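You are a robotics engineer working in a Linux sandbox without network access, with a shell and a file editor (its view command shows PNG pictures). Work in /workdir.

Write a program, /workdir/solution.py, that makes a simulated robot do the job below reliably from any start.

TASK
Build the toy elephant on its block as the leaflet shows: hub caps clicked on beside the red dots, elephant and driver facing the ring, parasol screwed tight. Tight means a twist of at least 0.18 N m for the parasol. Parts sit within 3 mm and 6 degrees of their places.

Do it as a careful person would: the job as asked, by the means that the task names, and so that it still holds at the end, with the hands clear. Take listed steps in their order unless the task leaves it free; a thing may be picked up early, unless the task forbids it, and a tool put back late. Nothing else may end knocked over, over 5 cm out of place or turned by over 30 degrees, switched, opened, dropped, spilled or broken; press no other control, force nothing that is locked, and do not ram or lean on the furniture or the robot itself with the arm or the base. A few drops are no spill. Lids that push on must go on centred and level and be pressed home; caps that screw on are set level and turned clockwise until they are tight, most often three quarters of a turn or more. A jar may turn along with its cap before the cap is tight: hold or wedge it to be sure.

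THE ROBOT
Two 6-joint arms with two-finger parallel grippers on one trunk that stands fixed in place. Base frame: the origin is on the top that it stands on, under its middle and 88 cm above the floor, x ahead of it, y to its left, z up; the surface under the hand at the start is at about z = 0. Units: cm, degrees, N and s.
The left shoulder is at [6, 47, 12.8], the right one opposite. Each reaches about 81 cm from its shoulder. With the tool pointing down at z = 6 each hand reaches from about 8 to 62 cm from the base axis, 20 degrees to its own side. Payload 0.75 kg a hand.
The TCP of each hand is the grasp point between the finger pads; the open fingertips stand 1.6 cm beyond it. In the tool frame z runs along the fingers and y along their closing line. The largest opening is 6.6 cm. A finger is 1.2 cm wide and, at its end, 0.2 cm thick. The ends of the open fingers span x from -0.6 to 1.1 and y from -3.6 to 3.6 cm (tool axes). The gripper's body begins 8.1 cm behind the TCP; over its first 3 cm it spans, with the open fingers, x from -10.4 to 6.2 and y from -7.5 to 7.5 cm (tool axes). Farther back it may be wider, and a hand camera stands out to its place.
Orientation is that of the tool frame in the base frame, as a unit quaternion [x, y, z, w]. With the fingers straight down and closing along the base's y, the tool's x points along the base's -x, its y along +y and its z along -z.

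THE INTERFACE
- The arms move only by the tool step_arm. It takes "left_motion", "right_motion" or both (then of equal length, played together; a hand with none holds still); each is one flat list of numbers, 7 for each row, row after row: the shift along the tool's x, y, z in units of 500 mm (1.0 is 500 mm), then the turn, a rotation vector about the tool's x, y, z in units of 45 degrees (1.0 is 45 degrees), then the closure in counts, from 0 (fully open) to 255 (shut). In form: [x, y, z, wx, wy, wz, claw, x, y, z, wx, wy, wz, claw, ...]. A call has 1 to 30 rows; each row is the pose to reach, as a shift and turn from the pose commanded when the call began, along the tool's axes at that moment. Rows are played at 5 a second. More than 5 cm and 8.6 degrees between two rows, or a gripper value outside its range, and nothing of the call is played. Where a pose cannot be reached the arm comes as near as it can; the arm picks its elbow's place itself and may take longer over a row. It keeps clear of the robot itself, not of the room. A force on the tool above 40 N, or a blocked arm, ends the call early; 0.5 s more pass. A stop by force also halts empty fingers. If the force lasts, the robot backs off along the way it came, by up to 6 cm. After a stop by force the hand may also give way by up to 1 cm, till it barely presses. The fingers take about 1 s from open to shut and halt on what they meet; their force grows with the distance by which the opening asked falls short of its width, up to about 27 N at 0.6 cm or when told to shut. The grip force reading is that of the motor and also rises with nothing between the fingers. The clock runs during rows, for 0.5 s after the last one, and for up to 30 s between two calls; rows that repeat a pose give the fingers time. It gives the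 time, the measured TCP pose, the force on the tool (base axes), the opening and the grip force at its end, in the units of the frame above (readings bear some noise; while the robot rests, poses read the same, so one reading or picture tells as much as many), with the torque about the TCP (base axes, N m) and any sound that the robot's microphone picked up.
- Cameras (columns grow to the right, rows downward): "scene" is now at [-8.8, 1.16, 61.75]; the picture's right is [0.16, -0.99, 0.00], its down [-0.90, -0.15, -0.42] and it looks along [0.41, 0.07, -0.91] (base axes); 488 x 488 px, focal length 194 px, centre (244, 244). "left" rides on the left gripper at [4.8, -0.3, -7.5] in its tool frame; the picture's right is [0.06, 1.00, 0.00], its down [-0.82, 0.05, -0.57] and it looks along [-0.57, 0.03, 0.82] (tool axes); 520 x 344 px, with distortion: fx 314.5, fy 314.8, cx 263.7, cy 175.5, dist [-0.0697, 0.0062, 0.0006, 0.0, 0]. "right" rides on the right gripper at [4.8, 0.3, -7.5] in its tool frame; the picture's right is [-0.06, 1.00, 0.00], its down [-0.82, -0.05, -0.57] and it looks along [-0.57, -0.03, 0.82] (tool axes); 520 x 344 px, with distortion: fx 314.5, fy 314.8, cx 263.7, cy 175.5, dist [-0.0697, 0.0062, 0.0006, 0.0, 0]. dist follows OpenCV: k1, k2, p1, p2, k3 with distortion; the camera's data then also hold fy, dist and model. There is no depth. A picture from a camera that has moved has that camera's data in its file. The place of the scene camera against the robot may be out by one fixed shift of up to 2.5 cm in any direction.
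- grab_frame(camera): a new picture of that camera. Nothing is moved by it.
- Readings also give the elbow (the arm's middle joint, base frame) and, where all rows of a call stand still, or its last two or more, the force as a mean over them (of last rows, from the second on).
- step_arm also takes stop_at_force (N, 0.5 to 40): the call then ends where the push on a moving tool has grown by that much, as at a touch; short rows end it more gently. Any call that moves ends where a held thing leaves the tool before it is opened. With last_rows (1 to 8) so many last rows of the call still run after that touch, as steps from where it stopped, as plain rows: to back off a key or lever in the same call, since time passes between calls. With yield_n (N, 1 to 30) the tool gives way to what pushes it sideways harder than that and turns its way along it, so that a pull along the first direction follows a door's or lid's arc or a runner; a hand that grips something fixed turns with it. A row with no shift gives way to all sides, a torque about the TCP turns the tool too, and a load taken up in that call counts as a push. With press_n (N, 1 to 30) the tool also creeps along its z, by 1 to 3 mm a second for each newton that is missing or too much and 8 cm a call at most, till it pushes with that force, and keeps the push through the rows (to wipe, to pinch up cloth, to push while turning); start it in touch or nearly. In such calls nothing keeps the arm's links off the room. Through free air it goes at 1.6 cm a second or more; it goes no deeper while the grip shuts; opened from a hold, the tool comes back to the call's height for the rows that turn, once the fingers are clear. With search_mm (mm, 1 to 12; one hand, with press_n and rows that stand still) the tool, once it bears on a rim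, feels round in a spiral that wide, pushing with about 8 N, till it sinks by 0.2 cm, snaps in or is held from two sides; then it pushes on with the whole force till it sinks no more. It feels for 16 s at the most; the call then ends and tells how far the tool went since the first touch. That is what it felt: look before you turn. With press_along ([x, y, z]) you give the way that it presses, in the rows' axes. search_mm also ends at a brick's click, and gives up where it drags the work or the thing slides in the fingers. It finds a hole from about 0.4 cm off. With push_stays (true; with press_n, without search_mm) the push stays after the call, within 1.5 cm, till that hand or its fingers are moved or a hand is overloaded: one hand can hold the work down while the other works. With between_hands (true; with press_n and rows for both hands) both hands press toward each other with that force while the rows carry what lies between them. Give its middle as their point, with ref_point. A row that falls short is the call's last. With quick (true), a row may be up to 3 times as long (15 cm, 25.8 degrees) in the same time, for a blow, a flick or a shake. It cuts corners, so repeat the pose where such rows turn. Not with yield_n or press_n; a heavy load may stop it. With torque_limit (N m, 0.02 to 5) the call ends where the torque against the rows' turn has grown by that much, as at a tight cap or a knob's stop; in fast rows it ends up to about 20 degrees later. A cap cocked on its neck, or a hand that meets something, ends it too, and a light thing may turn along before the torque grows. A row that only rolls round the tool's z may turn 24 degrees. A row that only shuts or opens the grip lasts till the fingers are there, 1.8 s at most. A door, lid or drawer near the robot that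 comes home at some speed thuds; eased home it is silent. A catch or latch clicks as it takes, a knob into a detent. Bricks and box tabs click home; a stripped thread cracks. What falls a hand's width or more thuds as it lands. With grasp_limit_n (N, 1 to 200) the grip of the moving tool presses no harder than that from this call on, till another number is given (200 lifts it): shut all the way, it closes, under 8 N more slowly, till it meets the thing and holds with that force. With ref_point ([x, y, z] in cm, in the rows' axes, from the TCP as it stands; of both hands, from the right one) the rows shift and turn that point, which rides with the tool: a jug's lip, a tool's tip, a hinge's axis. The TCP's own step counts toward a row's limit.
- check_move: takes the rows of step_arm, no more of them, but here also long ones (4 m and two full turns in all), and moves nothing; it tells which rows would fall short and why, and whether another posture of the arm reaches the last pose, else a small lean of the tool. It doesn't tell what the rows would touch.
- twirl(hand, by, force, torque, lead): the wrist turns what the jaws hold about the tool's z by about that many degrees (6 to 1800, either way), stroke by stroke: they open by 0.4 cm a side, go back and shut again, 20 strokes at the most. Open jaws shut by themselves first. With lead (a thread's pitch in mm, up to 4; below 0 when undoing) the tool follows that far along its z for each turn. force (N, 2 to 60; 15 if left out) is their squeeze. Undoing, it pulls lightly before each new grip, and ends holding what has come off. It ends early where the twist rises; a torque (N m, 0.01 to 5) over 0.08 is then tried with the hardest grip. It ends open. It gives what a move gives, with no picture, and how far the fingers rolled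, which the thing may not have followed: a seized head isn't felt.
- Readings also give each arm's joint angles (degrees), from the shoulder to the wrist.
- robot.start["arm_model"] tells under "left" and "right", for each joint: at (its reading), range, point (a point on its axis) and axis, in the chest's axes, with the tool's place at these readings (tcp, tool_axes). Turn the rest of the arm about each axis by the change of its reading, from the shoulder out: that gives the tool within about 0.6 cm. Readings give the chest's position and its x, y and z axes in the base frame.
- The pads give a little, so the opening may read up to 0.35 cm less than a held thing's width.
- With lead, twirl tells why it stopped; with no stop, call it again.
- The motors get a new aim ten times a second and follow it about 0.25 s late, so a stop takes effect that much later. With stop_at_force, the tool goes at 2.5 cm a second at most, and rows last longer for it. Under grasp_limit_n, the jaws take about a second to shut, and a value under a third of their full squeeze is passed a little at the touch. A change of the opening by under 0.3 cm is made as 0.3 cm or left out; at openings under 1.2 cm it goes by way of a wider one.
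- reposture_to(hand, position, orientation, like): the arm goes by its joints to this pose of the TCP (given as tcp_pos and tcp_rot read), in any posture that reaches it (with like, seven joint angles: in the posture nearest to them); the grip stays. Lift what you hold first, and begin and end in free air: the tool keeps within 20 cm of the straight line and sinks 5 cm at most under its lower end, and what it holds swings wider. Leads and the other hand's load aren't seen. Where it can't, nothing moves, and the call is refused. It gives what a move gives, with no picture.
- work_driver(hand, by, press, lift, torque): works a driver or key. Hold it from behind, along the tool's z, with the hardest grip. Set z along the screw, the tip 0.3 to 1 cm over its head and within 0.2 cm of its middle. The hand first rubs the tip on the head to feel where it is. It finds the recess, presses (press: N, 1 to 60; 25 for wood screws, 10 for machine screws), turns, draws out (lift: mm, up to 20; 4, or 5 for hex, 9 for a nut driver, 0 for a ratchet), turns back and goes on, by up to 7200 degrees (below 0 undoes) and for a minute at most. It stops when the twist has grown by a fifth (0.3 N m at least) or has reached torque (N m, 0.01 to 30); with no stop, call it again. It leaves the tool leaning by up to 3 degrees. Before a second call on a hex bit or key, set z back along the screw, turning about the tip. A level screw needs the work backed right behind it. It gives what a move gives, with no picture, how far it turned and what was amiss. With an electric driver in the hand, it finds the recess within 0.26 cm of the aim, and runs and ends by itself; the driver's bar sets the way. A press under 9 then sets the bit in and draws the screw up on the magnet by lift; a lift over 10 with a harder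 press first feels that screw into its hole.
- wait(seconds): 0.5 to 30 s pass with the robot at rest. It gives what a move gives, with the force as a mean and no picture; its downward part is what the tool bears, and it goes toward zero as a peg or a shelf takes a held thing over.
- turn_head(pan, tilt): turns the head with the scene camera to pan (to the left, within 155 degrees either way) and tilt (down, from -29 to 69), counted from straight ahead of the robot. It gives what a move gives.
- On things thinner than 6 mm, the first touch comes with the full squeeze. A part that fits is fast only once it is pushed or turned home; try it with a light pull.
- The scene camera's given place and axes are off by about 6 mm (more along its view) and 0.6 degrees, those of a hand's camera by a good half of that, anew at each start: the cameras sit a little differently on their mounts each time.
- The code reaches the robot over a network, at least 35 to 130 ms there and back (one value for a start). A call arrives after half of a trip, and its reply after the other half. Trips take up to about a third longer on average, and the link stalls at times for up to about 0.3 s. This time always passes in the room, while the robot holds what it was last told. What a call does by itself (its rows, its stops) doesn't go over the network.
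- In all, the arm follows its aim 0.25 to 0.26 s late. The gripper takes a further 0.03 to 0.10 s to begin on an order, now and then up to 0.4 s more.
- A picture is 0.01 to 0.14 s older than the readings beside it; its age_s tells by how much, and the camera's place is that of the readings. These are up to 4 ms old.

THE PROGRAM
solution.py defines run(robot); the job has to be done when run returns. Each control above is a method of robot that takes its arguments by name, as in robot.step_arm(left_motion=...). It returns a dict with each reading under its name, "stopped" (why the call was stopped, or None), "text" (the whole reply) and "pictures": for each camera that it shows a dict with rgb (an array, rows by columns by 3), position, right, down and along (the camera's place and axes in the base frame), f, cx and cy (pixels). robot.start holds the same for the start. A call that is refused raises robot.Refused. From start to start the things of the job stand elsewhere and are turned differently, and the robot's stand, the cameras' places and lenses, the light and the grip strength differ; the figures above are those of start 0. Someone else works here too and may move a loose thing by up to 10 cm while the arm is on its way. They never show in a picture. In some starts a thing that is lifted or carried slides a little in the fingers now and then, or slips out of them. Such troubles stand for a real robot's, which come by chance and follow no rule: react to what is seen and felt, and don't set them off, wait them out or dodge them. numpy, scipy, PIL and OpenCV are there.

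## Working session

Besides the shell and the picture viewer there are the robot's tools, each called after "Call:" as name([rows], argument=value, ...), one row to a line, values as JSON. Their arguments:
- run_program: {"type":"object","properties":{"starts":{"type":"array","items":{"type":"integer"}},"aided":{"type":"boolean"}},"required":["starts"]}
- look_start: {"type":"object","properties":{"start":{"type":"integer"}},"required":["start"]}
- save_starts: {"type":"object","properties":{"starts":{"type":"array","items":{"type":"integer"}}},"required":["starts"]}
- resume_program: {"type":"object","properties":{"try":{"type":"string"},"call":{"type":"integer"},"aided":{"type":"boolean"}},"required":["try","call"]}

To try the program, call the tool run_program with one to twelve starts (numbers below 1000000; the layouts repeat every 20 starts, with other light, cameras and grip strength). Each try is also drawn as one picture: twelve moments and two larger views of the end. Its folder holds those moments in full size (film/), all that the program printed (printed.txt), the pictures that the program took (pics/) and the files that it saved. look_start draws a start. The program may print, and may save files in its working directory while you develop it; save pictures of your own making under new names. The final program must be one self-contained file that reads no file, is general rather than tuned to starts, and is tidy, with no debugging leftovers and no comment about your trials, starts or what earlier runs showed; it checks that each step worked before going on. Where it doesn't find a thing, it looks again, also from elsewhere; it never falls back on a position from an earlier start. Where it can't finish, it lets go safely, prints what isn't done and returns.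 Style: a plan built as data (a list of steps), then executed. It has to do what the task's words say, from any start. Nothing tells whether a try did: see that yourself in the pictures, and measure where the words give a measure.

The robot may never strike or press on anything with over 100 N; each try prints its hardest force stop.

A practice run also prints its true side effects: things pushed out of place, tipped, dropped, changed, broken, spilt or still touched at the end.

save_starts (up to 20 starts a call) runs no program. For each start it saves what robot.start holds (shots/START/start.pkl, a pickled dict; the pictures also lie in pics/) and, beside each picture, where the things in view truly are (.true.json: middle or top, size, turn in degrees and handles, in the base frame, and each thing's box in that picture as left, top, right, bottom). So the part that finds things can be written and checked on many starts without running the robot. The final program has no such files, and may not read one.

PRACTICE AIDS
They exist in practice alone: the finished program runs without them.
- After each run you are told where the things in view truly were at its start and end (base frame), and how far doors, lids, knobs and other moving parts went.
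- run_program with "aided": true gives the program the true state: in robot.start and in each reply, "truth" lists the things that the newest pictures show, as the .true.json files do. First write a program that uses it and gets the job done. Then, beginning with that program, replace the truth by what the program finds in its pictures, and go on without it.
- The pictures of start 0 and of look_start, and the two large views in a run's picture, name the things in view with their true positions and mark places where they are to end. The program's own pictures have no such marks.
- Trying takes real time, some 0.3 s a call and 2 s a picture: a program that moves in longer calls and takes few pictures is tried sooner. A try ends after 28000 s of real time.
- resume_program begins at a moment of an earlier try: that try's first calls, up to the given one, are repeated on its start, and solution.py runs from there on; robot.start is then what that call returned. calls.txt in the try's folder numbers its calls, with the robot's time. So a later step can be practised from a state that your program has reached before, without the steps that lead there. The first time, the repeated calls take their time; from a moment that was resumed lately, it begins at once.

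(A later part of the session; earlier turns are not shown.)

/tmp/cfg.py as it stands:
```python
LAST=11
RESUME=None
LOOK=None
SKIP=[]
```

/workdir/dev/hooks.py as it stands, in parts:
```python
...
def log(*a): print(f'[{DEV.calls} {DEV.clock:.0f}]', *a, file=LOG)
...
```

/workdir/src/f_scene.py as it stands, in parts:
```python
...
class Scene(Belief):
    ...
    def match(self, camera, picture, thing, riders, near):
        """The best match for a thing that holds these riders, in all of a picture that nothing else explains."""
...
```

```bash
cd /workdir && cat > dev/tw.py <<'E'
import sys,re,glob
for pat in sys.argv[1:]:
  for d in sorted(glob.glob(f'/workdir/runs/{pat}*')):
    try: L=open(d+'/log.txt').read().split('\n')
    except Exception: continue
    out=[];last=None
    for l in L:
        m=re.match(r'\[(\d+) \d+\].*TWIST (\S+) Mz (\S+)',l)
        if m:
            c=int(m[1])
            if last and c-last>1: out.append('|')
            out.append('%d'%round(100*float(m[2]))); last=c
    n=len([o for o in out if o!='|'])
    if n: print(d.split('/')[-1],n,' '.join(out))
E
python3 dev/tw.py 034 037 031
```

```text
034_start29 74 4 3 4 8 6 | 4 6 4 7 1 | -2 -3 4 1 3 | -3 3 10 3 3 | 0 3 3 5 5 | 9 5 7 2 6 | 4 5 8 4 5 | -2 10 7 4 2 | 4 5 0 5 6 | 6 4 6 5 9 | -1 2 1 7 3 | 11 6 6 7 6 | 10 3 4 1 2 | 4 2 3 5 0 | 3 7 7 28
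034_start30 63 -7 -7 -7 -2 -5 | -3 -6 -1 -9 -8 | -10 -4 -4 -4 -9 | -20 -6 -15 -9 -10 | 3 0 -3 4 4 | 1 -8 4 1 -10 | -10 -5 -9 -12 -5 | -3 -11 13 5 8 | 3 1 -1 1 -7 | -2 16 14 0 9 | 8 -5 -4 -6 -5 | -2 -5 -4 -3 -9 | 13 7 21
034_start34 75 3 11 1 10 6 | 8 3 4 9 10 | 7 -3 6 0 15 | -1 -7 -6 -11 -9 | -9 -2 -2 -1 3 | 0 10 0 -3 -8 | -4 -4 -9 -9 -7 | -10 -7 2 11 -5 | 5 -1 -4 -2 3 | -3 11 7 21 12 | 0 -3 4 -1 14 | 6 4 0 0 16 | -4 4 0 -1 2 | 4 -4 -4 -4 -4 | -7 -2 -11 7 49
034_start35 60 0 -5 -11 -7 | 0 1 -1 -6 | -2 -5 -7 -10 | 3 -6 -6 0 | -3 -1 -3 -4 | -5 -6 -5 -5 | 0 4 -4 3 | 0 -1 -5 6 | 3 5 -5 3 | 6 4 -9 1 | 2 -2 -4 -4 | -5 -3 -4 -4 | 3 1 2 -10 | 1 0 6 -1 | 6 16 16 23
034_start36 74 9 2 -2 1 -2 | 5 4 -1 -7 -2 | -3 2 2 -6 4 | -3 3 -5 -1 -8 | 2 4 6 0 2 | 3 6 1 -9 -1 | -4 2 -5 2 -4 | -4 -3 -14 3 -3 | -3 -9 -1 -7 -3 | 2 3 0 -8 3 | 3 3 1 10 10 | -2 0 -3 -4 7 | 3 2 2 -2 0 | 5 3 4 -1 6 | -1 5 8 35
034_start37 74 5 1 7 -4 5 | 4 4 4 -1 0 | 8 9 1 2 5 | 8 3 3 2 -1 | 7 7 7 -1 4 | 6 5 -1 2 1 | 9 3 5 7 11 | 9 7 -4 1 5 | 1 7 4 0 14 | 6 7 1 -2 -3 | 7 7 -1 3 7 | 6 7 -1 2 2 | 4 5 7 -3 -3 | 7 6 0 2 -1 | 7 9 12 42
037_start20 74 -3 -1 6 16 3 | 0 5 6 7 10 | -3 8 9 13 9 | 0 2 2 6 12 | 9 9 10 13 10 | 7 11 15 13 4 | 7 9 15 14 7 | 7 8 12 20 15 | 10 7 11 15 13 | 7 4 8 18 17 | 1 6 11 18 8 | 1 11 9 14 11 | 8 9 13 14 10 | -2 -3 -3 7 12 | 10 17 22 38
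037_start24 75 -7 -3 -4 -4 -6 | 3 0 8 -4 -7 | -4 2 -3 -2 -8 | 0 -3 -6 1 -2 | -5 -1 -8 -3 -1 | -2 -5 -1 -7 -4 | -1 -8 -7 -1 -1 | -1 3 -1 -5 -3 | -5 -4 -1 -5 -3 | -2 -1 -8 -8 -1 | -8 -4 -3 -2 0 | 0 -4 -3 1 0 | -5 -11 -10 -1 -4 | -2 -4 -6 1 0 | -1 -3 -3 16 49
037_start27 74 6 1 3 9 11 | 8 6 4 8 5 | 7 7 3 7 11 | -4 4 5 5 6 | 6 0 3 4 4 | 9 5 1 6 1 | 4 6 4 4 8 | 9 4 0 4 0 | 8 9 8 0 6 | 10 1 2 2 6 | 3 6 -1 5 -1 | 5 6 -5 4 8 | 8 -2 4 1 3 | 2 7 2 2 2 | 5 8 14 26
037_start28 77 4 8 0 1 7 | 2 5 -2 2 1 | 7 1 1 -1 3 | 3 2 -4 -4 4 | 1 4 1 7 4 | 5 0 4 -1 3 | 2 3 2 -3 3 | 7 3 -2 -7 5 | 7 7 4 -4 0 | 8 6 0 -1 -3 | 5 4 1 0 1 | 6 6 4 2 -1 | 13 1 3 -1 0 | 5 5 -2 1 2 | 7 2 8 8 8 | 20 24
037_start32 74 8 9 0 -1 2 | 2 2 1 -2 -3 | 9 6 4 7 8 | 6 -2 0 9 5 | 5 2 -4 5 6 | 2 3 2 -1 7 | 5 2 6 -2 8 | 2 8 -4 2 -2 | 0 8 -3 5 4 | 4 -2 4 2 6 | 13 8 7 8 6 | 8 2 0 -2 4 | 4 -6 -5 3 2 | 1 6 -3 2 1 | 3 3 7 37
037_start33 75 5 7 4 4 0 | 8 2 1 8 -1 | 6 6 -1 -2 -2 | 6 2 -5 4 -5 | 4 0 -1 -2 4 | 5 6 1 0 1 | 7 5 -6 -4 -6 | 4 4 1 -7 -5 | 5 7 8 -1 1 | 7 6 1 0 1 | 6 1 -3 -2 3 | 8 3 1 3 6 | 6 5 1 5 0 | 6 4 -3 5 -2 | 6 7 4 22 47
037_start38 74 2 0 3 10 14 | 0 0 -1 7 12 | 9 -5 3 5 11 | 7 1 0 5 9 | 3 4 1 8 10 | -2 -1 -2 3 8 | -3 3 1 1 7 | 5 -1 2 5 2 | 9 3 0 0 2 | -5 -2 0 2 7 | 6 1 2 1 1 | 9 -3 5 1 2 | 8 0 -1 2 5 | 0 -4 -4 -2 5 | 4 10 13 29
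037_start39 78 3 4 10 9 7 | 1 -3 1 -2 3 | 7 8 7 8 4 | 6 4 6 6 3 | 10 8 11 8 4 | 11 8 7 5 4 | 9 3 4 9 1 | 9 9 5 7 7 | 7 7 4 0 2 | 8 11 7 9 1 | 8 4 0 2 0 | 7 6 14 5 4 | 6 3 0 1 1 | 6 5 -3 -1 2 | 6 9 13 5 14 | 26 26 30
031_start45 78 -3 -7 1 3 9 | -7 7 0 2 3 | 3 2 5 4 2 | 10 4 1 1 3 | -3 0 -3 -3 3 | 11 6 1 -5 2 | -6 1 11 -2 -7 | 13 9 12 12 0 | 3 4 6 8 -3 | -6 7 0 3 -5 | 6 3 5 7 1 | 9 1 -4 -1 4 | 11 2 1 4 6 | 5 0 6 -2 1 | 8 12 5 10 9 | 15 15 26
031_start46 74 15 12 6 11 5 | 4 3 4 3 3 | 6 2 3 4 2 | 11 15 13 12 8 | 9 7 6 8 7 | 9 3 4 2 4 | 10 5 5 4 8 | 9 5 2 -2 -1 | 9 10 4 2 5 | 7 11 2 10 4 | 2 3 1 3 -2 | 10 3 7 3 0 | 11 6 5 3 7 | 3 5 1 5 -2 | 1 11 17 33
031_start47 74 6 2 2 -4 -5 | 5 -3 1 2 4 | 6 7 3 -3 -5 | 3 2 0 -5 -2 | 3 4 3 0 3 | 3 -1 -2 3 0 | 7 5 0 3 -1 | 5 3 -1 0 6 | 5 4 3 2 2 | 10 7 1 4 5 | 4 8 7 7 8 | 2 6 4 3 4 | 6 4 -2 3 7 | 6 -1 1 -1 2 | 3 8 12 41
031_start51 74 2 7 11 6 6 | 6 8 9 9 8 | 10 6 9 10 10 | 10 15 6 10 7 | 14 0 9 7 7 | 14 15 12 11 13 | 12 8 8 7 5 | 8 16 14 11 13 | 8 13 10 10 10 | 12 11 13 9 10 | 2 7 10 5 10 | 2 14 11 6 7 | 1 1 10 13 9 | 4 9 9 14 13 | 8 21 17 34
```

```bash
cd /workdir && grep -n "TWIST" dev/*.py | cut -c1-260; tail -25 runs/034_start35/log.txt | cut -c1-220; ls runs/034_start35; cat runs/034_start35/printed.txt | tail
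```

```text
dev/chk.py:6:    tw=[float(x) for x in re.findall(r'TWIST (\S+)',L)]
dev/tw.py:8:        m=re.match(r'\[(\d+) \d+\].*TWIST (\S+) Mz (\S+)',l)
dev/x_job.py:16:    log('move', self.side, 'rows/pace', pace, 'err', (tool_pose(self.side, self.joints) - tool_pose(self.side, path[-1]))[:3, 3], 'at', self.tool.pose[:3, 3], 'F', self.force, 'op %.2f' % self.opening, *(['TWIST %.2f' % (self.torque @ self.tool
[714 1353] move right rows/pace 1.0 err [-0.04  0.08  0.13] at [26.54 -7.96 11.11] F [-2.7 -4.3 -4.3] op 6.55
[715 1353] look right rack:0.63/669 elephant:0.49/388 cart:0.68/175 front_axle:0.00/9? block:0.68/78 saddle:0.69/69 rear_axle:0.00/2? front_wheel:0.59/144 holder:0.00/0? rear_wheel:0.64/91 front_cap:0.68/58 rear_cap:0.65
[715 1353]     tip left 0.15 aside [ 0.15 -0.01 -0.  ] rot [-0.09 -0.42 -0.26]
[715 1353] INSPECT front cap True [0.12 0.01 0.22]
[717 1362] move right rows/pace 1.0 err [ 0.06 -0.03 -0.04] at [ 47.44 -11.38  10.85] F [-5.1 -3.7 -3.6] op 6.55
[718 1362] look right cart:0.76/121 rack:0.62/361 elephant:0.57/267 rear_axle:0.68/26 block:0.75/93 saddle:0.64/77 front_axle:0.00/0? rest:0.77/87 rear_wheel:0.67/155 front_wheel:0.51/117 rear_cap:0.62/66 front_cap:0.62/
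[718 1362]     tip left 0.15 aside [ 0.15 -0.01 -0.  ] rot [-0.12 -0.41 -0.25]
[718 1362] INSPECT rear cap True [0.09 0.01 0.43]
[719 1365] move right rows/pace 1.0 err [ 0.02 -0.   -0.38] at [ 45.17 -13.38  15.45] F [16.   9.4  3.9] op 6.55
[720 1365] look right rack:0.77/290 cart:0.74/153 elephant:0.60/358 rear_axle:0.67/50 block:0.60/133 parasol:0.76/173 front_axle:0.00/1? saddle:0.67/183 rear_wheel:0.66/168 seat:0.65/162 driver:0.70/87 front_wheel:0.56/1
[720 1365]     tip left 0.15 aside [ 0.16 -0.01 -0.  ] rot [-0.13 -0.46 -0.26]
[720 1365] INSPECT elephant True [-0.    0.06  0.75]
[720 1365] INSPECT saddle True [0.05 0.12 0.8 ]
[720 1365] INSPECT seat True [0.05 0.14 0.49]
[721 1369] move right rows/pace 1.0 err [ 0.02 -0.11  0.1 ] at [39.08 -9.81 19.95] F [-11.7  -7.7  -7.5] op 6.55
[722 1369] look right elephant:0.58/351 cart:0.82/64 parasol:0.76/152 block:0.00/0? saddle:0.65/241 front_axle:0.00/0? seat:0.73/136 driver:0.62/120 front_wheel:0.52/56 cpu 0.3
[722 1369]     tip left 0.15 aside [ 0.17 -0.01 -0.  ] rot [-0.01 -0.37 -0.26]
[722 1369] INSPECT driver True [0.01 0.04 0.55]
[723 1372] move right rows/pace 1.0 err [0.05 0.03 0.06] at [ 42.95 -12.55  22.67] F [12.9  8.6  5.2] op 6.55
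[724 1372] look right elephant:0.60/331 cart:0.80/103 parasol:0.76/161 block:0.00/10? rear_axle:0.74/45 front_axle:0.00/0? saddle:0.68/177 seat:0.72/135 driver:0.68/105 front_wheel:0.54/81 cpu 0.2
[724 1372]     tip left 0.17 aside [ 0.17 -0.01 -0.  ] rot [ 0.05 -0.27 -0.38]
[724 1372] INSPECT parasol True [0.17 0.17 0.27]
[724 1372] STATE 13
[725 1378] move right rows/pace 1.0 err [-0.07 -0.07  0.08] at [ 27.41 -47.22  30.52] F [ 1.   0.6 -3.5] op 6.55
[725 1378] END [] cpu 81
calls.txt
film
film.png
log.txt
looks
pics
printed.txt
solution.py
states
trace.pkl
Setback: the saddle is not where it was.
undone [] calls 725
```

```bash
cd /workdir && cat dev/mk.py dev/x_job.py dev/build.py; grep -n "STATE" runs/037_start24/log.txt runs/037_start39/log.txt | tail -40
```

```text
"""mk.py last [resume=run_dir:k | resume=run_dir:k:lookcall] [skip=..] [extra files]"""
import sys,subprocess,pickle
last=int(sys.argv[1]); res=None; skip=[]; extra=[]; look=None
for a in sys.argv[2:]:
    if a.startswith('resume='):
        d,k,*l=a[7:].split(':'); res=f'/workdir/runs/{d}/states/{k}.pkl'
        if l: look=(f'/workdir/runs/{d}/looks/{l[0]}.pkl',int(l[0]))
        print('resume',d,'call',look[1] if l else pickle.load(open(res,'rb'))['calls'])
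    elif a.startswith('skip='): skip=list(map(int,a[5:].split(',')))
    else: extra.append(a)
open('/tmp/cfg.py','w').write(f'LAST={last}\nRESUME={res!r}\nLOOK={look!r}\nSKIP={skip}\n')
subprocess.run(['python3','dev/build.py','dev/hooks.py','/tmp/cfg.py','dev/x_job.py',*extra])
def _mis(b, step):
    p, base = b.scene[step.part], b.scene[step.base]
    pose = inv(base.pose) @ p.pose
    alike = min(look_alikes(p), key=lambda t: norm(twist_of(inv(step.seat @ t) @ pose)[3:]))
    off = apply(pose @ inv(alike), step.tip) - apply(step.seat, step.tip)
    _, _, cov = b.scene.relative(base, p)
    _, aside, _ = b.misfit(step, step.tip); return 'tip left %.2f' % b.misfit(step).left, 'aside', aside, 'rot', b.seat_pose(step)[:3,:3] @ twist_of(inv(step.seat) @ pose @ inv(alike))[3:]
    J = pose[:3, :3] @ adjoint(shift(-apply(inv(alike), step.tip)))[:3]
    return 'tip', off, 'sd', np.sqrt(np.diag(J @ cov @ J.T)), 'rot', step.seat[:3,:3] @ twist_of(inv(step.seat) @ pose @ inv(alike))[3:]
def _after_look(self, seen, b, hand, slacks=None, **k):
    st = DEV.step
    if st and DEV.job.scene[st.part].found and norm(DEV.job.scene[st.part].pose[:3,3] - (DEV.job.scene[st.base].pose @ st.seat)[:3,3]) < st.travel + 4:
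        log('   ', *_mis(DEV.job, st))
wrap_method(Eyes, 'look', _after_look)
def _after_follow(self, r, b, path, pace=1.0, free=True, **k):
    log('move', self.side, 'rows/pace', pace, 'err', (tool_pose(self.side, self.joints) - tool_pose(self.side, path[-1]))[:3, 3], 'at', self.tool.pose[:3, 3], 'F', self.force, 'op %.2f' % self.opening, *(['TWIST %.2f' % (self.torque @ self.tool.pose[:3, 2] / self.tool.pose[2, 2]), 'Mz', self.torque[2]] if pace == 0.6 else []), *(['local', twist_of(self.held.local)] if self.held and 0 else []))
wrap_method(Hand, 'follow', _after_follow)
wrap_method(Hand, 'grip', lambda self, r, b, opening, *a, **k: log('grip', self.side, '%.2f ->' % opening, self.opening, self.reply[self.side + '_grip_force']))
wrap_method(Handler, 'approach', None, lambda self, part, hold: log('PICK', part.name, hold.hand.side, 'cost %.1f' % hold.cost, 'lean', round(np.degrees(np.arctan2(-hold.grip.pose[0,2], -hold.grip.pose[2,2]))), 'z', (part.pose @ hold.turned @ hold.grip.pose)[:3, 2]))
def save_state(b, k):
    os.makedirs('states', exist_ok=True)
    pickle.dump(dict(scene=freeze(b.scene), start=DEV.start, k=k, calls=DEV.calls, eyes=b.eyes.finger_looks, done=set(b.done), reply={h.side: {a: v for a, v in h.reply.items() if a != 'pictures'} for h in b.hands}), open(f'states/{k}.pkl', 'wb'))
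    log('STATE', k)
def begin(robot):
    robot = Spy(robot); DEV.step = None
    if RESUME:
        st = pickle.load(open(RESUME, 'rb')); robot.start = st['start']; DEV.calls = st['calls']
        if LOOK: st['scene'] = pickle.load(open(LOOK[0], 'rb'))['after']; DEV.calls = LOOK[1]
    DEV.start = robot.start
    b = DEV.job = Builder(robot, [s for k, s in enumerate(PLAN) if k not in SKIP and k < LAST])
    if RESUME:
        thaw(b.scene, st['scene']); b.eyes.finger_looks = st['eyes']; b.done = {n for n in st.get('done', {s.part for s in PLAN[:st['k']]}) if n in b.steps}
        for h in b.hands: h.reply = st['reply'][h.side]
        real = Hand.take_aim
        Hand.take_aim = lambda self, joints, **o: real(self, self.joints)
    return b, 0
DEV.saved = 0
def _before_advance(self):
    save_state(self, DEV.saved); DEV.saved += 1
wrap_method(Builder, 'free_hands', None, _before_advance)
def _m(self, step): m = self.misfit(step); return np.array([m.left, norm(m.aside), m.turned])
def _before_step(self, step): DEV.step = step; log('STEP', step.part)
wrap_method(Builder, 'carry_out', lambda self, r, b, step: log('DONE', step.part, _m(self, step)), _before_step)
wrap_method(Builder, 'inspect', lambda self, r, b, step: log('INSPECT', step.part, self.scene[step.part].confirmed, _m(self, step)))
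wrap_method(Eyes, 'confirm', lambda self, r, b, thing: log('CONFIRM', thing.name, r))
wrap_method(Eyes, 'hunt', None, lambda self, thing: log('HUNT', thing.name))
wrap_method(Handler, 'put_down', None, lambda self, hand, pose: log('PUT', hand.held.name, pose[:3, 3], pose[2, :3]))
wrap_method(Handler, 'slide_aside', None, lambda self, f, *a: log('SLIDE', f.name))
_fit = Scene.fit
def _fit_logged(self, camera, picture, node, *a):
    r = _fit(self, camera, picture, node, *a)
    if camera.name == 'scene': log('headfit', node.name, '%.2f/%d' % (r[0].share, r[0].points))
    return r
Scene.fit = _fit_logged
def run(robot):
    try:
        b, first = begin(robot)
        undone = b.build(); log('END', undone, 'cpu %.0f' % time.process_time())
        print('undone', undone, 'calls', DEV.calls)
    except Exception:
        log(traceback.format_exc()); print(traceback.format_exc()[-300:])
DEV.trace = open('trace.pkl', 'wb')
def _after_play(self, r, b, aims, **k):
    pickle.dump(dict(call=DEV.calls, side=self.side, done=r, aim=np.array(self.aim), last=np.array(aims[-1]), first=np.array(aims[0]), n=len(aims), q=self.joints.copy(), F=self.force, M=np.array(self.reply[self.side + '_torque']), held=self.held and self.held.name, lag=self.lag.copy()), DEV.trace); DEV.trace.flush()
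wrap_method(Hand, 'play', _after_play)
"""build.py [extra files...]: solution.py = src/*.py + extra (dev hooks / experiments)"""
import glob,sys
text=''.join(open(f).read() for f in sorted(glob.glob('/workdir/src/*.py')))
text=text.rstrip('\n')+'\n'
for f in sys.argv[1:]: text+='\n\n'+open(f).read()
open('/workdir/solution.py','w').write(text); compile(text,'solution.py','exec'); print(len(text.splitlines()),'lines')
runs/037_start24/log.txt:1:[2 4] STATE 0
runs/037_start24/log.txt:103:[70 171] STATE 1
runs/037_start24/log.txt:177:[126 275] STATE 2
runs/037_start24/log.txt:238:[169 354] STATE 3
runs/037_start24/log.txt:301:[214 442] STATE 4
runs/037_start24/log.txt:379:[269 540] STATE 5
runs/037_start24/log.txt:473:[335 654] STATE 6
runs/037_start24/log.txt:519:[366 715] STATE 7
runs/037_start24/log.txt:584:[410 791] STATE 8
runs/037_start24/log.txt:628:[442 856] STATE 9
runs/037_start24/log.txt:672:[474 918] STATE 10
runs/037_start24/log.txt:889:[678 1361] STATE 11
runs/037_start24/log.txt:926:[697 1408] STATE 12
runs/037_start39/log.txt:1:[2 4] STATE 0
runs/037_start39/log.txt:82:[59 122] STATE 1
runs/037_start39/log.txt:152:[112 221] STATE 2
runs/037_start39/log.txt:219:[160 310] STATE 3
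runs/037_start39/log.txt:296:[214 409] STATE 4
runs/037_start39/log.txt:374:[268 506] STATE 5
runs/037_start39/log.txt:459:[329 612] STATE 6
runs/037_start39/log.txt:515:[369 690] STATE 7
runs/037_start39/log.txt:580:[413 767] STATE 8
runs/037_start39/log.txt:655:[465 868] STATE 9
runs/037_start39/log.txt:706:[504 952] STATE 10
runs/037_start39/log.txt:961:[738 1475] STATE 11
runs/037_start39/log.txt:998:[755 1510] STATE 12
```

```bash
cd /workdir && cat src/i_grips.py
```

```text
# ---------------------------------------------------------------- ways to hold a part

# The fingers close on `middle` along the thing's y axis, turned about z by `facing`, or about x by `roll`. They
# touch it with one of the `pads` (x and z in the tool's frame), the first being best. The tool points along the
# thing's -z axis, turned likewise, and then leans about the closing line, at best by `lean`.
Pinch = namedtuple("Pinch", "middle facing width pads lean leans cost roll", defaults=[0, 0])
RIM_PADS, PADS = [(-0.05, 1.1), (0.05, 1.35)], [(0.3, 0.9), (0.3, 1.35)]
PINCHES = {
    "axle": [Pinch((0, 0, 0), 0, 4.76, RIM_PADS, -120, (-170, -80)), Pinch((0, 0, 0), 0, 4.76, RIM_PADS, 40, (30, 50))],
    "wheel": [Pinch((0, 0, 0), 0, 4.76, RIM_PADS, 60, (10, 90))],
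    "cap": [Pinch((0, 0, 0.78), 0, 1.6, [(0.35, 1.33)], 60, (10, 120)),
            *(Pinch((0, 0, 0.77), 0, 1.53, [(0.35, 1.33)], 0, (0, 0), 3, roll) for roll in (90, -90))],
    "elephant": [Pinch((-0.3, 0, 5.5), facing, 4.92, [(0.3, 0.7)], 0, (-60, 60)) for facing in (0, 180)],
    "saddle": [Pinch((0, 0, -1.6), 0, 5.6, PADS, -10, (-130, 130)),
               *(Pinch((0, y, 0), 90, 4.0, PADS[:1], 0, (-30, 30), 4 + abs(y)) for y in (-1, 0, 1))],
    "seat": [Pinch((0, 0, 1.86), 0, 4.16, PADS, -10, (-140, 140))],
    "driver": [*(Pinch((0, 0, 0.75), facing, 1.75, [(0.3, 1.3)], 0, (-110, 110), facing / 60) for facing in (0, 180)),
               *(Pinch((0, 0, 3.55), facing, 1.4, [(0.3, 1.1)], 0, (-70, 70), 5) for facing in range(0, 360, 30))],
    "parasol": [Pinch((0, 0, 5.2), 0, 4.8, PADS, -10, (-120, 120))],
    "rest": [Pinch((1.2, y, 2.5), facing, 1.78, PADS[:1], 0, (-30, 30)) for y in (-3.4, 3.4) for facing in (0, 180)],
    "rack": [Pinch((-3.2, 0, 1.5), facing, 2.36, PADS[1:], 0, (-30, 30)) for facing in (90, 270)],
    "holder": [Pinch((0, 0, 1.3), 0, 6.0, PADS, 0, (-50, 50))],
}
Grip = namedtuple("Grip", "pose middle width cost")
Hold = namedtuple("Hold", "cost hand grip turned")
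# How much wider than a thing the fingers are taken to be as they come to it.
PICK_GAP = 0.8


@lru_cache
def grips_of(thing):
    """The ways to hold a thing, each with the tool's pose in the thing's frame."""
    grips = [Grip(shift(pinch.middle) @ rz(pinch.facing) @ rx(pinch.roll) @ ry(lean) @ DOWN @ shift(-x, 0, -z),
                  np.array(pinch.middle, float), pinch.width, pinch.cost + abs(lean - pinch.lean) / 25 + 1.5 * rank)
             for pinch in PINCHES[thing.name.split()[-1]] for rank, (x, z) in enumerate(pinch.pads)
             for lean in range(pinch.leans[0], pinch.leans[1] + 1, 10)]
    return [grip for grip in grips for balls in [np.vstack([HAND_BALLS, finger_balls(grip.width + PICK_GAP)])]
            if (thing.shape.tree.query(apply(grip.pose, balls[:, :3]))[0] > balls[:, 3]).all()]


@lru_cache
def look_alikes(thing):
    """The turns that leave a thing looking the same."""
    turns = [rz(angle) for angle in np.arange(0, 360, 360 / (thing.kind.spins or 36))]
    return np.array(turns + [rx(180) @ turned for turned in turns if thing.name.endswith("wheel")])


def passage(tools, way):
    """The poses that a tool passes at a thing: there, backed off from it, and along the thing's way out."""
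    shares = np.linspace(0, 1, int(norm(way) / 2.5) + 2)[1:]
    return np.array([tools, tools @ shift(0, 0, -STAND_OFF), *(shift(way * share) @ tools for share in shares)])


def hold_costs(hand, tools, opening, way, but, least=0.12):
    """How awkward these tool poses are, with the fingers so far open, on a thing that comes or goes by some shift."""
    joints = hand.joints_to(passage(tools, way))
    costs = np.where(abs(joints - joints[0]).max((0, -1)) < 50, hand.awkwardness(joints).max(0), np.inf)
    room = np.ones(costs.shape)
    for stage in joints:
        left = (costs < np.inf) & (room > least)
        if left.any():
            rooms = hand.clearance(stage[left], min(opening, FULL_OPENING), but=but, most=1.0, alone=True)
            room[left] = np.minimum(room[left], rooms)
    return np.where(room > least, costs + 4 * (1 - room) ** 3, np.inf)


def grip_costs(hand, thing, pose, way, gap, but):
    """The cost of each grip on a thing at some pose, for each of the thing's look-alike turns."""
    grips = grips_of(thing)
    tools = pose @ look_alikes(thing) @ np.array([grip.pose for grip in grips])[:, None]
    costs, widths = np.empty(tools.shape[:2]), np.array([grip.width for grip in grips])
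    for width in set(widths):
        costs[widths == width] = hold_costs(hand, tools[widths == width], width + gap, way, [thing, *but])
    return costs


def best_hold(thing, pick_costs, place_costs=None):
    """The best hand and grip, given each hand's costs where the thing lies and where it is to go."""
    grips, holds = grips_of(thing), []
    for hand, costs in pick_costs.items():
        totals = costs.min(1) + [grip.cost for grip in grips] + (place_costs[hand].min(1) if place_costs else 0)
        best = totals.argmin()
        holds.append(Hold(totals[best], hand, grips[best], look_alikes(thing)[costs[best].argmin()]))
    return min(holds, key=lambda hold: hold.cost)
```

```bash
cd /workdir && sed -n 860,892p runs/037_start24/log.txt | cut -c1-170; echo; grep -n "PICK parasol" runs/03[47]*/log.txt | cut -c1-150; sed -n 925,962p runs/037_start39/log.txt | cut -c1-170
```

```text
[650 1299] move right rows/pace 0.6 err [-0.03  0.06  0.12] at [37.76 -2.35 20.49] F [-4.2 -8.2  0.3] op 4.68 TWIST -0.10 Mz 0.04
[651 1301] move right rows/pace 0.6 err [-0.06  0.07  0.14] at [37.73 -2.33 20.5 ] F [ -5.8 -10.4  -0.1] op 4.68 TWIST -0.01 Mz 0.16
[652 1304] move right rows/pace 0.6 err [-0.    0.06  0.13] at [37.78 -2.34 20.49] F [ -7.4 -17.5   0.1] op 4.68 TWIST -0.04 Mz 0.2
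[654 1307] grip right 6.60 -> 6.57 0.2
[655 1312] move right rows/pace 1.0 err [-0.05  0.04  0.14] at [37.77 -2.38 20.51] F [ 2.1  3.1 -0.1] op 6.57
[656 1312] look right parasol:0.68/374 rest:0.00/0? elephant:0.60/206 seat:0.66/215 driver:0.61/180 saddle:0.74/49 cart:0.00/11? cpu 0.2
[656 1312]     tip left 0.09 aside [ 0.15 -0.   -0.  ] rot [ 0.11 -0.44  0.97]
[657 1314] move right rows/pace 0.3 err [-0.03  0.    0.3 ] at [37.79 -2.39 20.63] F [5.5 5.6 3.8] op 6.57
[658 1316] move right rows/pace 0.3 err [-0.02 -0.06 -0.  ] at [37.8  -2.46 20.33] F [3.8 4.1 2.5] op 6.57
[659 1318] grip right 0.00 -> 4.62 25.9
[660 1320] move right rows/pace 0.6 err [ 0.02 -0.07 -0.02] at [37.83 -2.46 20.31] F [3.  2.9 0. ] op 4.62 TWIST -0.02 Mz 0.06
[661 1323] move right rows/pace 0.6 err [-0.03 -0.06 -0.  ] at [37.77 -2.46 20.34] F [12.8 16.6 10.2] op 4.62 TWIST -0.04 Mz 0.08
[662 1326] move right rows/pace 0.6 err [ 0.    0.02 -0.02] at [37.8  -2.38 20.32] F [-5.4 -8.4 -0.2] op 4.62 TWIST -0.06 Mz 0.05
[663 1328] move right rows/pace 0.6 err [ 0.    0.08 -0.01] at [37.8  -2.31 20.32] F [ -9.1 -15.9  -0.3] op 4.62 TWIST 0.01 Mz 0.15
[664 1331] move right rows/pace 0.6 err [ 0.06  0.1  -0.02] at [37.85 -2.28 20.32] F [ -9.2 -18.4   0.9] op 4.62 TWIST -0.00 Mz 0.18
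[666 1334] grip right 6.60 -> 6.59 0.0
[667 1339] move right rows/pace 1.0 err [-0.03  0.01  0.15] at [37.79 -2.38 20.49] F [0.9 0.  0.9] op 6.59
[668 1339] look right parasol:0.68/376 elephant:0.58/201 rest:0.00/0? seat:0.66/212 driver:0.63/178 saddle:0.73/52 cart:0.00/10? cpu 0.2
[668 1339]     tip left 0.07 aside [ 0.15 -0.01 -0.  ] rot [ 0.1  -0.52  0.99]
[669 1341] move right rows/pace 0.3 err [ 0.06 -0.   -0.06] at [37.89 -2.41 20.25] F [1.3 1.7 0.7] op 6.59
[670 1343] grip right 0.00 -> 4.68 26.2
[671 1345] move right rows/pace 0.6 err [-0.   -0.02 -0.03] at [37.82 -2.43 20.27] F [15.2 18.2  8.5] op 4.68 TWIST -0.01 Mz 0.13
[672 1348] move right rows/pace 0.6 err [-0.   -0.02 -0.04] at [37.82 -2.43 20.27] F [14.6 19.   7.9] op 4.68 TWIST -0.03 Mz 0.07
[673 1350] move right rows/pace 0.6 err [-0.01 -0.01 -0.05] at [37.8  -2.41 20.26] F [-1.5 -4.7  3.1] op 4.68 TWIST -0.03 Mz 0.08
[674 1353] move right rows/pace 0.6 err [-0.    0.07 -0.06] at [37.8  -2.32 20.25] F [ -8.2 -15.9  -0.1] op 4.68 TWIST 0.16 Mz 0.32
[675 1356] move right rows/pace 0.6 err [ 0.01  0.09 -0.07] at [37.81 -2.3  20.24] F [-0.2  0.4  5.4] op 4.68 TWIST 0.49 Mz 0.46
[677 1358] grip right 6.60 -> 6.57 0.0
[678 1361] move right rows/pace 0.25 err [-0.08  0.03 -0.08] at [36.4  -2.48 24.  ] F [ -4.9 -12.6  -8.3] op 6.57
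[678 1361] DONE parasol [0.07 0.15 0.53]
[678 1361] STATE 11
[679 1367] move right rows/pace 1.0 err [0.28 0.11 0.08] at [ 27.19 -46.72  30.23] F [4.4 0.9 2.2] op 6.57
[680 1367] headfit rest 0.76/116
[680 1367] headfit rack 0.76/156

runs/034_start29/log.txt:675:[476 886] PICK parasol right cost 3.2 lean -90 z [ 0.1  -0.14 -0.98]
runs/034_start29/log.txt:791:[556 985] PICK parasol right cost 2.4 lean -10 z [-0.15  0.1  -0.98]
runs/034_start30/log.txt:716:[506 988] PICK parasol right cost 4.9 lean -110 z [ 0.56  0.03 -0.83]
runs/034_start30/log.txt:747:[533 1040] PICK parasol right cost 4.0 lean -30 z [-0.1   0.5  -0.86]
runs/034_start34/log.txt:688:[489 893] PICK parasol right cost 2.7 lean -70 z [ 0.27 -0.39 -0.88]
runs/034_start34/log.txt:735:[527 957] PICK parasol right cost 4.0 lean -30 z [-0.15  0.47 -0.87]
runs/034_start35/log.txt:711:[495 888] PICK parasol right cost 1.6 lean -50 z [-0.34  0.57 -0.75]
runs/034_start35/log.txt:759:[533 951] PICK parasol right cost 3.9 lean -20 z [ 0.    0.33 -0.94]
runs/034_start36/log.txt:673:[476 907] PICK parasol right cost 2.9 lean -80 z [ 0.18 -0.19 -0.96]
runs/034_start36/log.txt:719:[513 971] PICK parasol right cost 3.8 lean -20 z [-0.06  0.34 -0.94]
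runs/034_start37/log.txt:756:[539 1008] PICK parasol right cost 3.2 lean -80 z [-0.05  0.37 -0.93]
runs/034_start37/log.txt:862:[616 1119] PICK parasol right cost 2.4 lean -10 z [-0.06  0.16 -0.98]
runs/037_start20/log.txt:676:[498 947] PICK parasol right cost 7.3 lean -120 z [ 0.12  0.36 -0.93]
runs/037_start20/log.txt:708:[526 1020] PICK parasol left cost 2.4 lean -10 z [ 0.06 -0.16 -0.98]
runs/037_start24/log.txt:679:[476 923] PICK parasol right cost 1.6 lean -50 z [ 0.39  0.53 -0.75]
runs/037_start24/log.txt:709:[502 970] PICK parasol right cost 3.8 lean -20 z [-0.11  0.33 -0.94]
runs/037_start27/log.txt:656:[457 836] PICK parasol right cost 5.2 lean -110 z [ 0.42 -0.31 -0.85]
runs/037_start27/log.txt:691:[488 893] PICK parasol left cost 2.8 lean -10 z [ 0.17 -0.03 -0.99]
runs/037_start28/log.txt:636:[446 848] PICK parasol right cost 4.0 lean -100 z [-0.33  0.11 -0.94]
runs/037_start28/log.txt:685:[486 923] PICK parasol left cost 2.6 lean -10 z [ 0.17 -0.03 -0.98]
runs/037_start32/log.txt:650:[468 859] PICK parasol right cost 0.1 lean -10 z [-0.11 -0.14 -0.98]
runs/037_start32/log.txt:699:[507 927] PICK parasol right cost 2.4 lean -10 z [-0.05  0.16 -0.99]
runs/037_start33/log.txt:659:[474 892] PICK parasol right cost 2.8 lean -80 z [-0.05 -0.24 -0.97]
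runs/037_start33/log.txt:708:[513 958] PICK parasol right cost 2.4 lean -10 z [-0.03  0.18 -0.98]
runs/037_start38/log.txt:689:[461 840] PICK parasol right cost 1.6 lean -50 z [-0.3  -0.6  -0.74]
runs/037_start38/log.txt:720:[486 881] PICK parasol left cost 2.4 lean -10 z [ 0.15 -0.09 -0.98]
runs/037_start39/log.txt:713:[506 958] PICK parasol right cost 4.6 lean -80 z [ 0.03 -0.36 -0.93]
runs/037_start39/log.txt:771:[552 1036] PICK parasol right cost 2.4 lean -10 z [-0.07  0.16 -0.98]
[703 1394] move right rows/pace 0.6 err [-0.01  0.04 -0.01] at [27.98 -1.82 20.34] F [ -5.3 -14.5  -0.4] op 4.66 TWIST 0.01 Mz 0.11
[704 1396] move right rows/pace 0.6 err [ 0.05  0.05 -0.03] at [28.05 -1.86 20.33] F [ -6.9 -17.5   0.9] op 4.66 TWIST 0.01 Mz 0.1
[706 1399] grip right 6.60 -> 6.57 0.0
[707 1405] move right rows/pace 1.0 err [-0.11  0.01  0.19] at [27.7  -1.78 20.54] F [ -7.7 -13.3  -8.4] op 6.57
[708 1405] look right parasol:0.63/438 elephant:0.49/186 rest:0.66/192 seat:0.63/144 driver:0.53/135 front_axle:0.00/0? saddle:0.88/25 cart:0.73/37 block:0.00/0? cpu 0.3
[708 1405]     tip left 0.14 aside [ 0.11 -0.01 -0.  ] rot [ 0.47 -0.92  0.06]
[709 1407] move right rows/pace 0.3 err [-0.02  0.03 -0.03] at [27.77 -1.79 20.32] F [ 0.4  2.9 -0.3] op 6.57
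[710 1409] grip right 0.00 -> 4.61 32.9
[711 1412] move right rows/pace 0.6 err [-0.01  0.05 -0.04] at [27.82 -1.76 20.31] F [ 9.3 17.7  7.5] op 4.61 TWIST 0.06 Mz 0.07
[712 1414] move right rows/pace 0.6 err [-0.06 -0.02 -0.05] at [27.82 -1.83 20.29] F [ 6.4 11.8  0.4] op 4.61 TWIST 0.05 Mz 0.08
[713 1417] move right rows/pace 0.6 err [-0.05  0.   -0.06] at [27.87 -1.84 20.28] F [ -3.4 -10.5  -0.7] op 4.61 TWIST -0.03 Mz 0.05
[714 1420] move right rows/pace 0.6 err [-0.02  0.03 -0.08] at [27.94 -1.85 20.26] F [ -4.6 -12.6   0.7] op 4.61 TWIST -0.01 Mz 0.09
[715 1422] move right rows/pace 0.6 err [-0.05  0.11 -0.08] at [27.93 -1.81 20.26] F [ -5.7 -17.4  -0.7] op 4.61 TWIST 0.02 Mz 0.12
[717 1426] grip right 6.60 -> 6.61 0.0
[718 1431] move right rows/pace 1.0 err [ 0.02 -0.05 -0.09] at [27.8  -1.87 20.26] F [1.2 1.  0. ] op 6.61
[719 1431] look right parasol:0.61/435 elephant:0.48/206 rest:0.68/169 seat:0.57/164 driver:0.52/127 front_axle:0.00/0? saddle:0.84/34 cart:0.76/36 block:0.00/0? cpu 0.3
[719 1431]     tip left 0.11 aside [ 0.11 -0.01 -0.  ] rot [ 0.51 -1.01  0.07]
[720 1433] move right rows/pace 0.3 err [ 0.01 -0.05  0.04] at [27.8  -1.87 20.36] F [ -4.9 -10.   -6. ] op 6.61
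[721 1435] grip right 0.00 -> 4.66 32.8
[722 1438] move right rows/pace 0.6 err [-0.06 -0.04  0.07] at [27.78 -1.86 20.38] F [ 8.5 17.   8.4] op 4.66 TWIST 0.06 Mz 0.09
[723 1440] move right rows/pace 0.6 err [ 0.02 -0.04  0.09] at [27.91 -1.86 20.4 ] F [ 6.6 13.3  3.2] op 4.66 TWIST 0.09 Mz 0.08
[724 1443] move right rows/pace 0.6 err [-0.05  0.03  0.07] at [27.88 -1.81 20.38] F [ -4.9 -10.5   1.8] op 4.66 TWIST 0.13 Mz 0.13
[725 1446] move right rows/pace 0.6 err [-0.1  -0.04  0.04] at [27.86 -1.92 20.35] F [ -6.6 -17.1   0.7] op 4.66 TWIST 0.05 Mz 0.14
[726 1448] move right rows/pace 0.6 err [-0.11  0.1   0.03] at [27.87 -1.83 20.35] F [ -7.9 -17.4  -0.4] op 4.66 TWIST 0.14 Mz 0.21
[728 1452] grip right 6.60 -> 6.57 0.1
[729 1457] move right rows/pace 1.0 err [0.   0.   0.09] at [27.8  -1.82 20.4 ] F [ -6.1 -11.1  -6. ] op 6.57
[730 1457] look right parasol:0.64/437 elephant:0.48/194 rest:0.69/184 seat:0.62/150 driver:0.51/133 front_axle:0.00/0? saddle:0.83/28 cart:0.74/36 block:0.00/0? cpu 0.3
[730 1457]     tip left 0.08 aside [ 0.11 -0.   -0.  ] rot [ 0.49 -1.    0.09]
[731 1459] move right rows/pace 0.3 err [0.05 0.08 0.01] at [27.85 -1.74 20.29] F [ 6.4 12.4  6.3] op 6.57
[732 1461] grip right 0.00 -> 4.63 33.0
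[733 1464] move right rows/pace 0.6 err [-0.03 -0.    0.  ] at [27.81 -1.81 20.29] F [ 2.4  2.8 -4.1] op 4.63 TWIST 0.26 Mz 0.18
[734 1466] move right rows/pace 0.6 err [-0.02  0.01 -0.02] at [27.87 -1.81 20.27] F [ 9.8 19.3  7. ] op 4.63 TWIST 0.26 Mz 0.23
[735 1469] move right rows/pace 0.6 err [-0.02  0.   -0.04] at [27.91 -1.84 20.25] F [ -6.5 -16.1   0.1] op 4.63 TWIST 0.30 Mz 0.36
[737 1472] grip right 6.60 -> 6.61 0.0
[738 1475] move right rows/pace 0.25 err [-0.03 -0.09  0.19] at [27.52 -2.45 24.41] F [1.  2.1 0.8] op 6.61
[738 1475] DONE parasol [0.08 0.11 1.11]
[738 1475] STATE 11
[739 1480] move right rows/pace 1.0 err [0.19 0.12 0.08] at [ 27.34 -46.79  30.55] F [0.8 1.4 0.8] op 6.61
```

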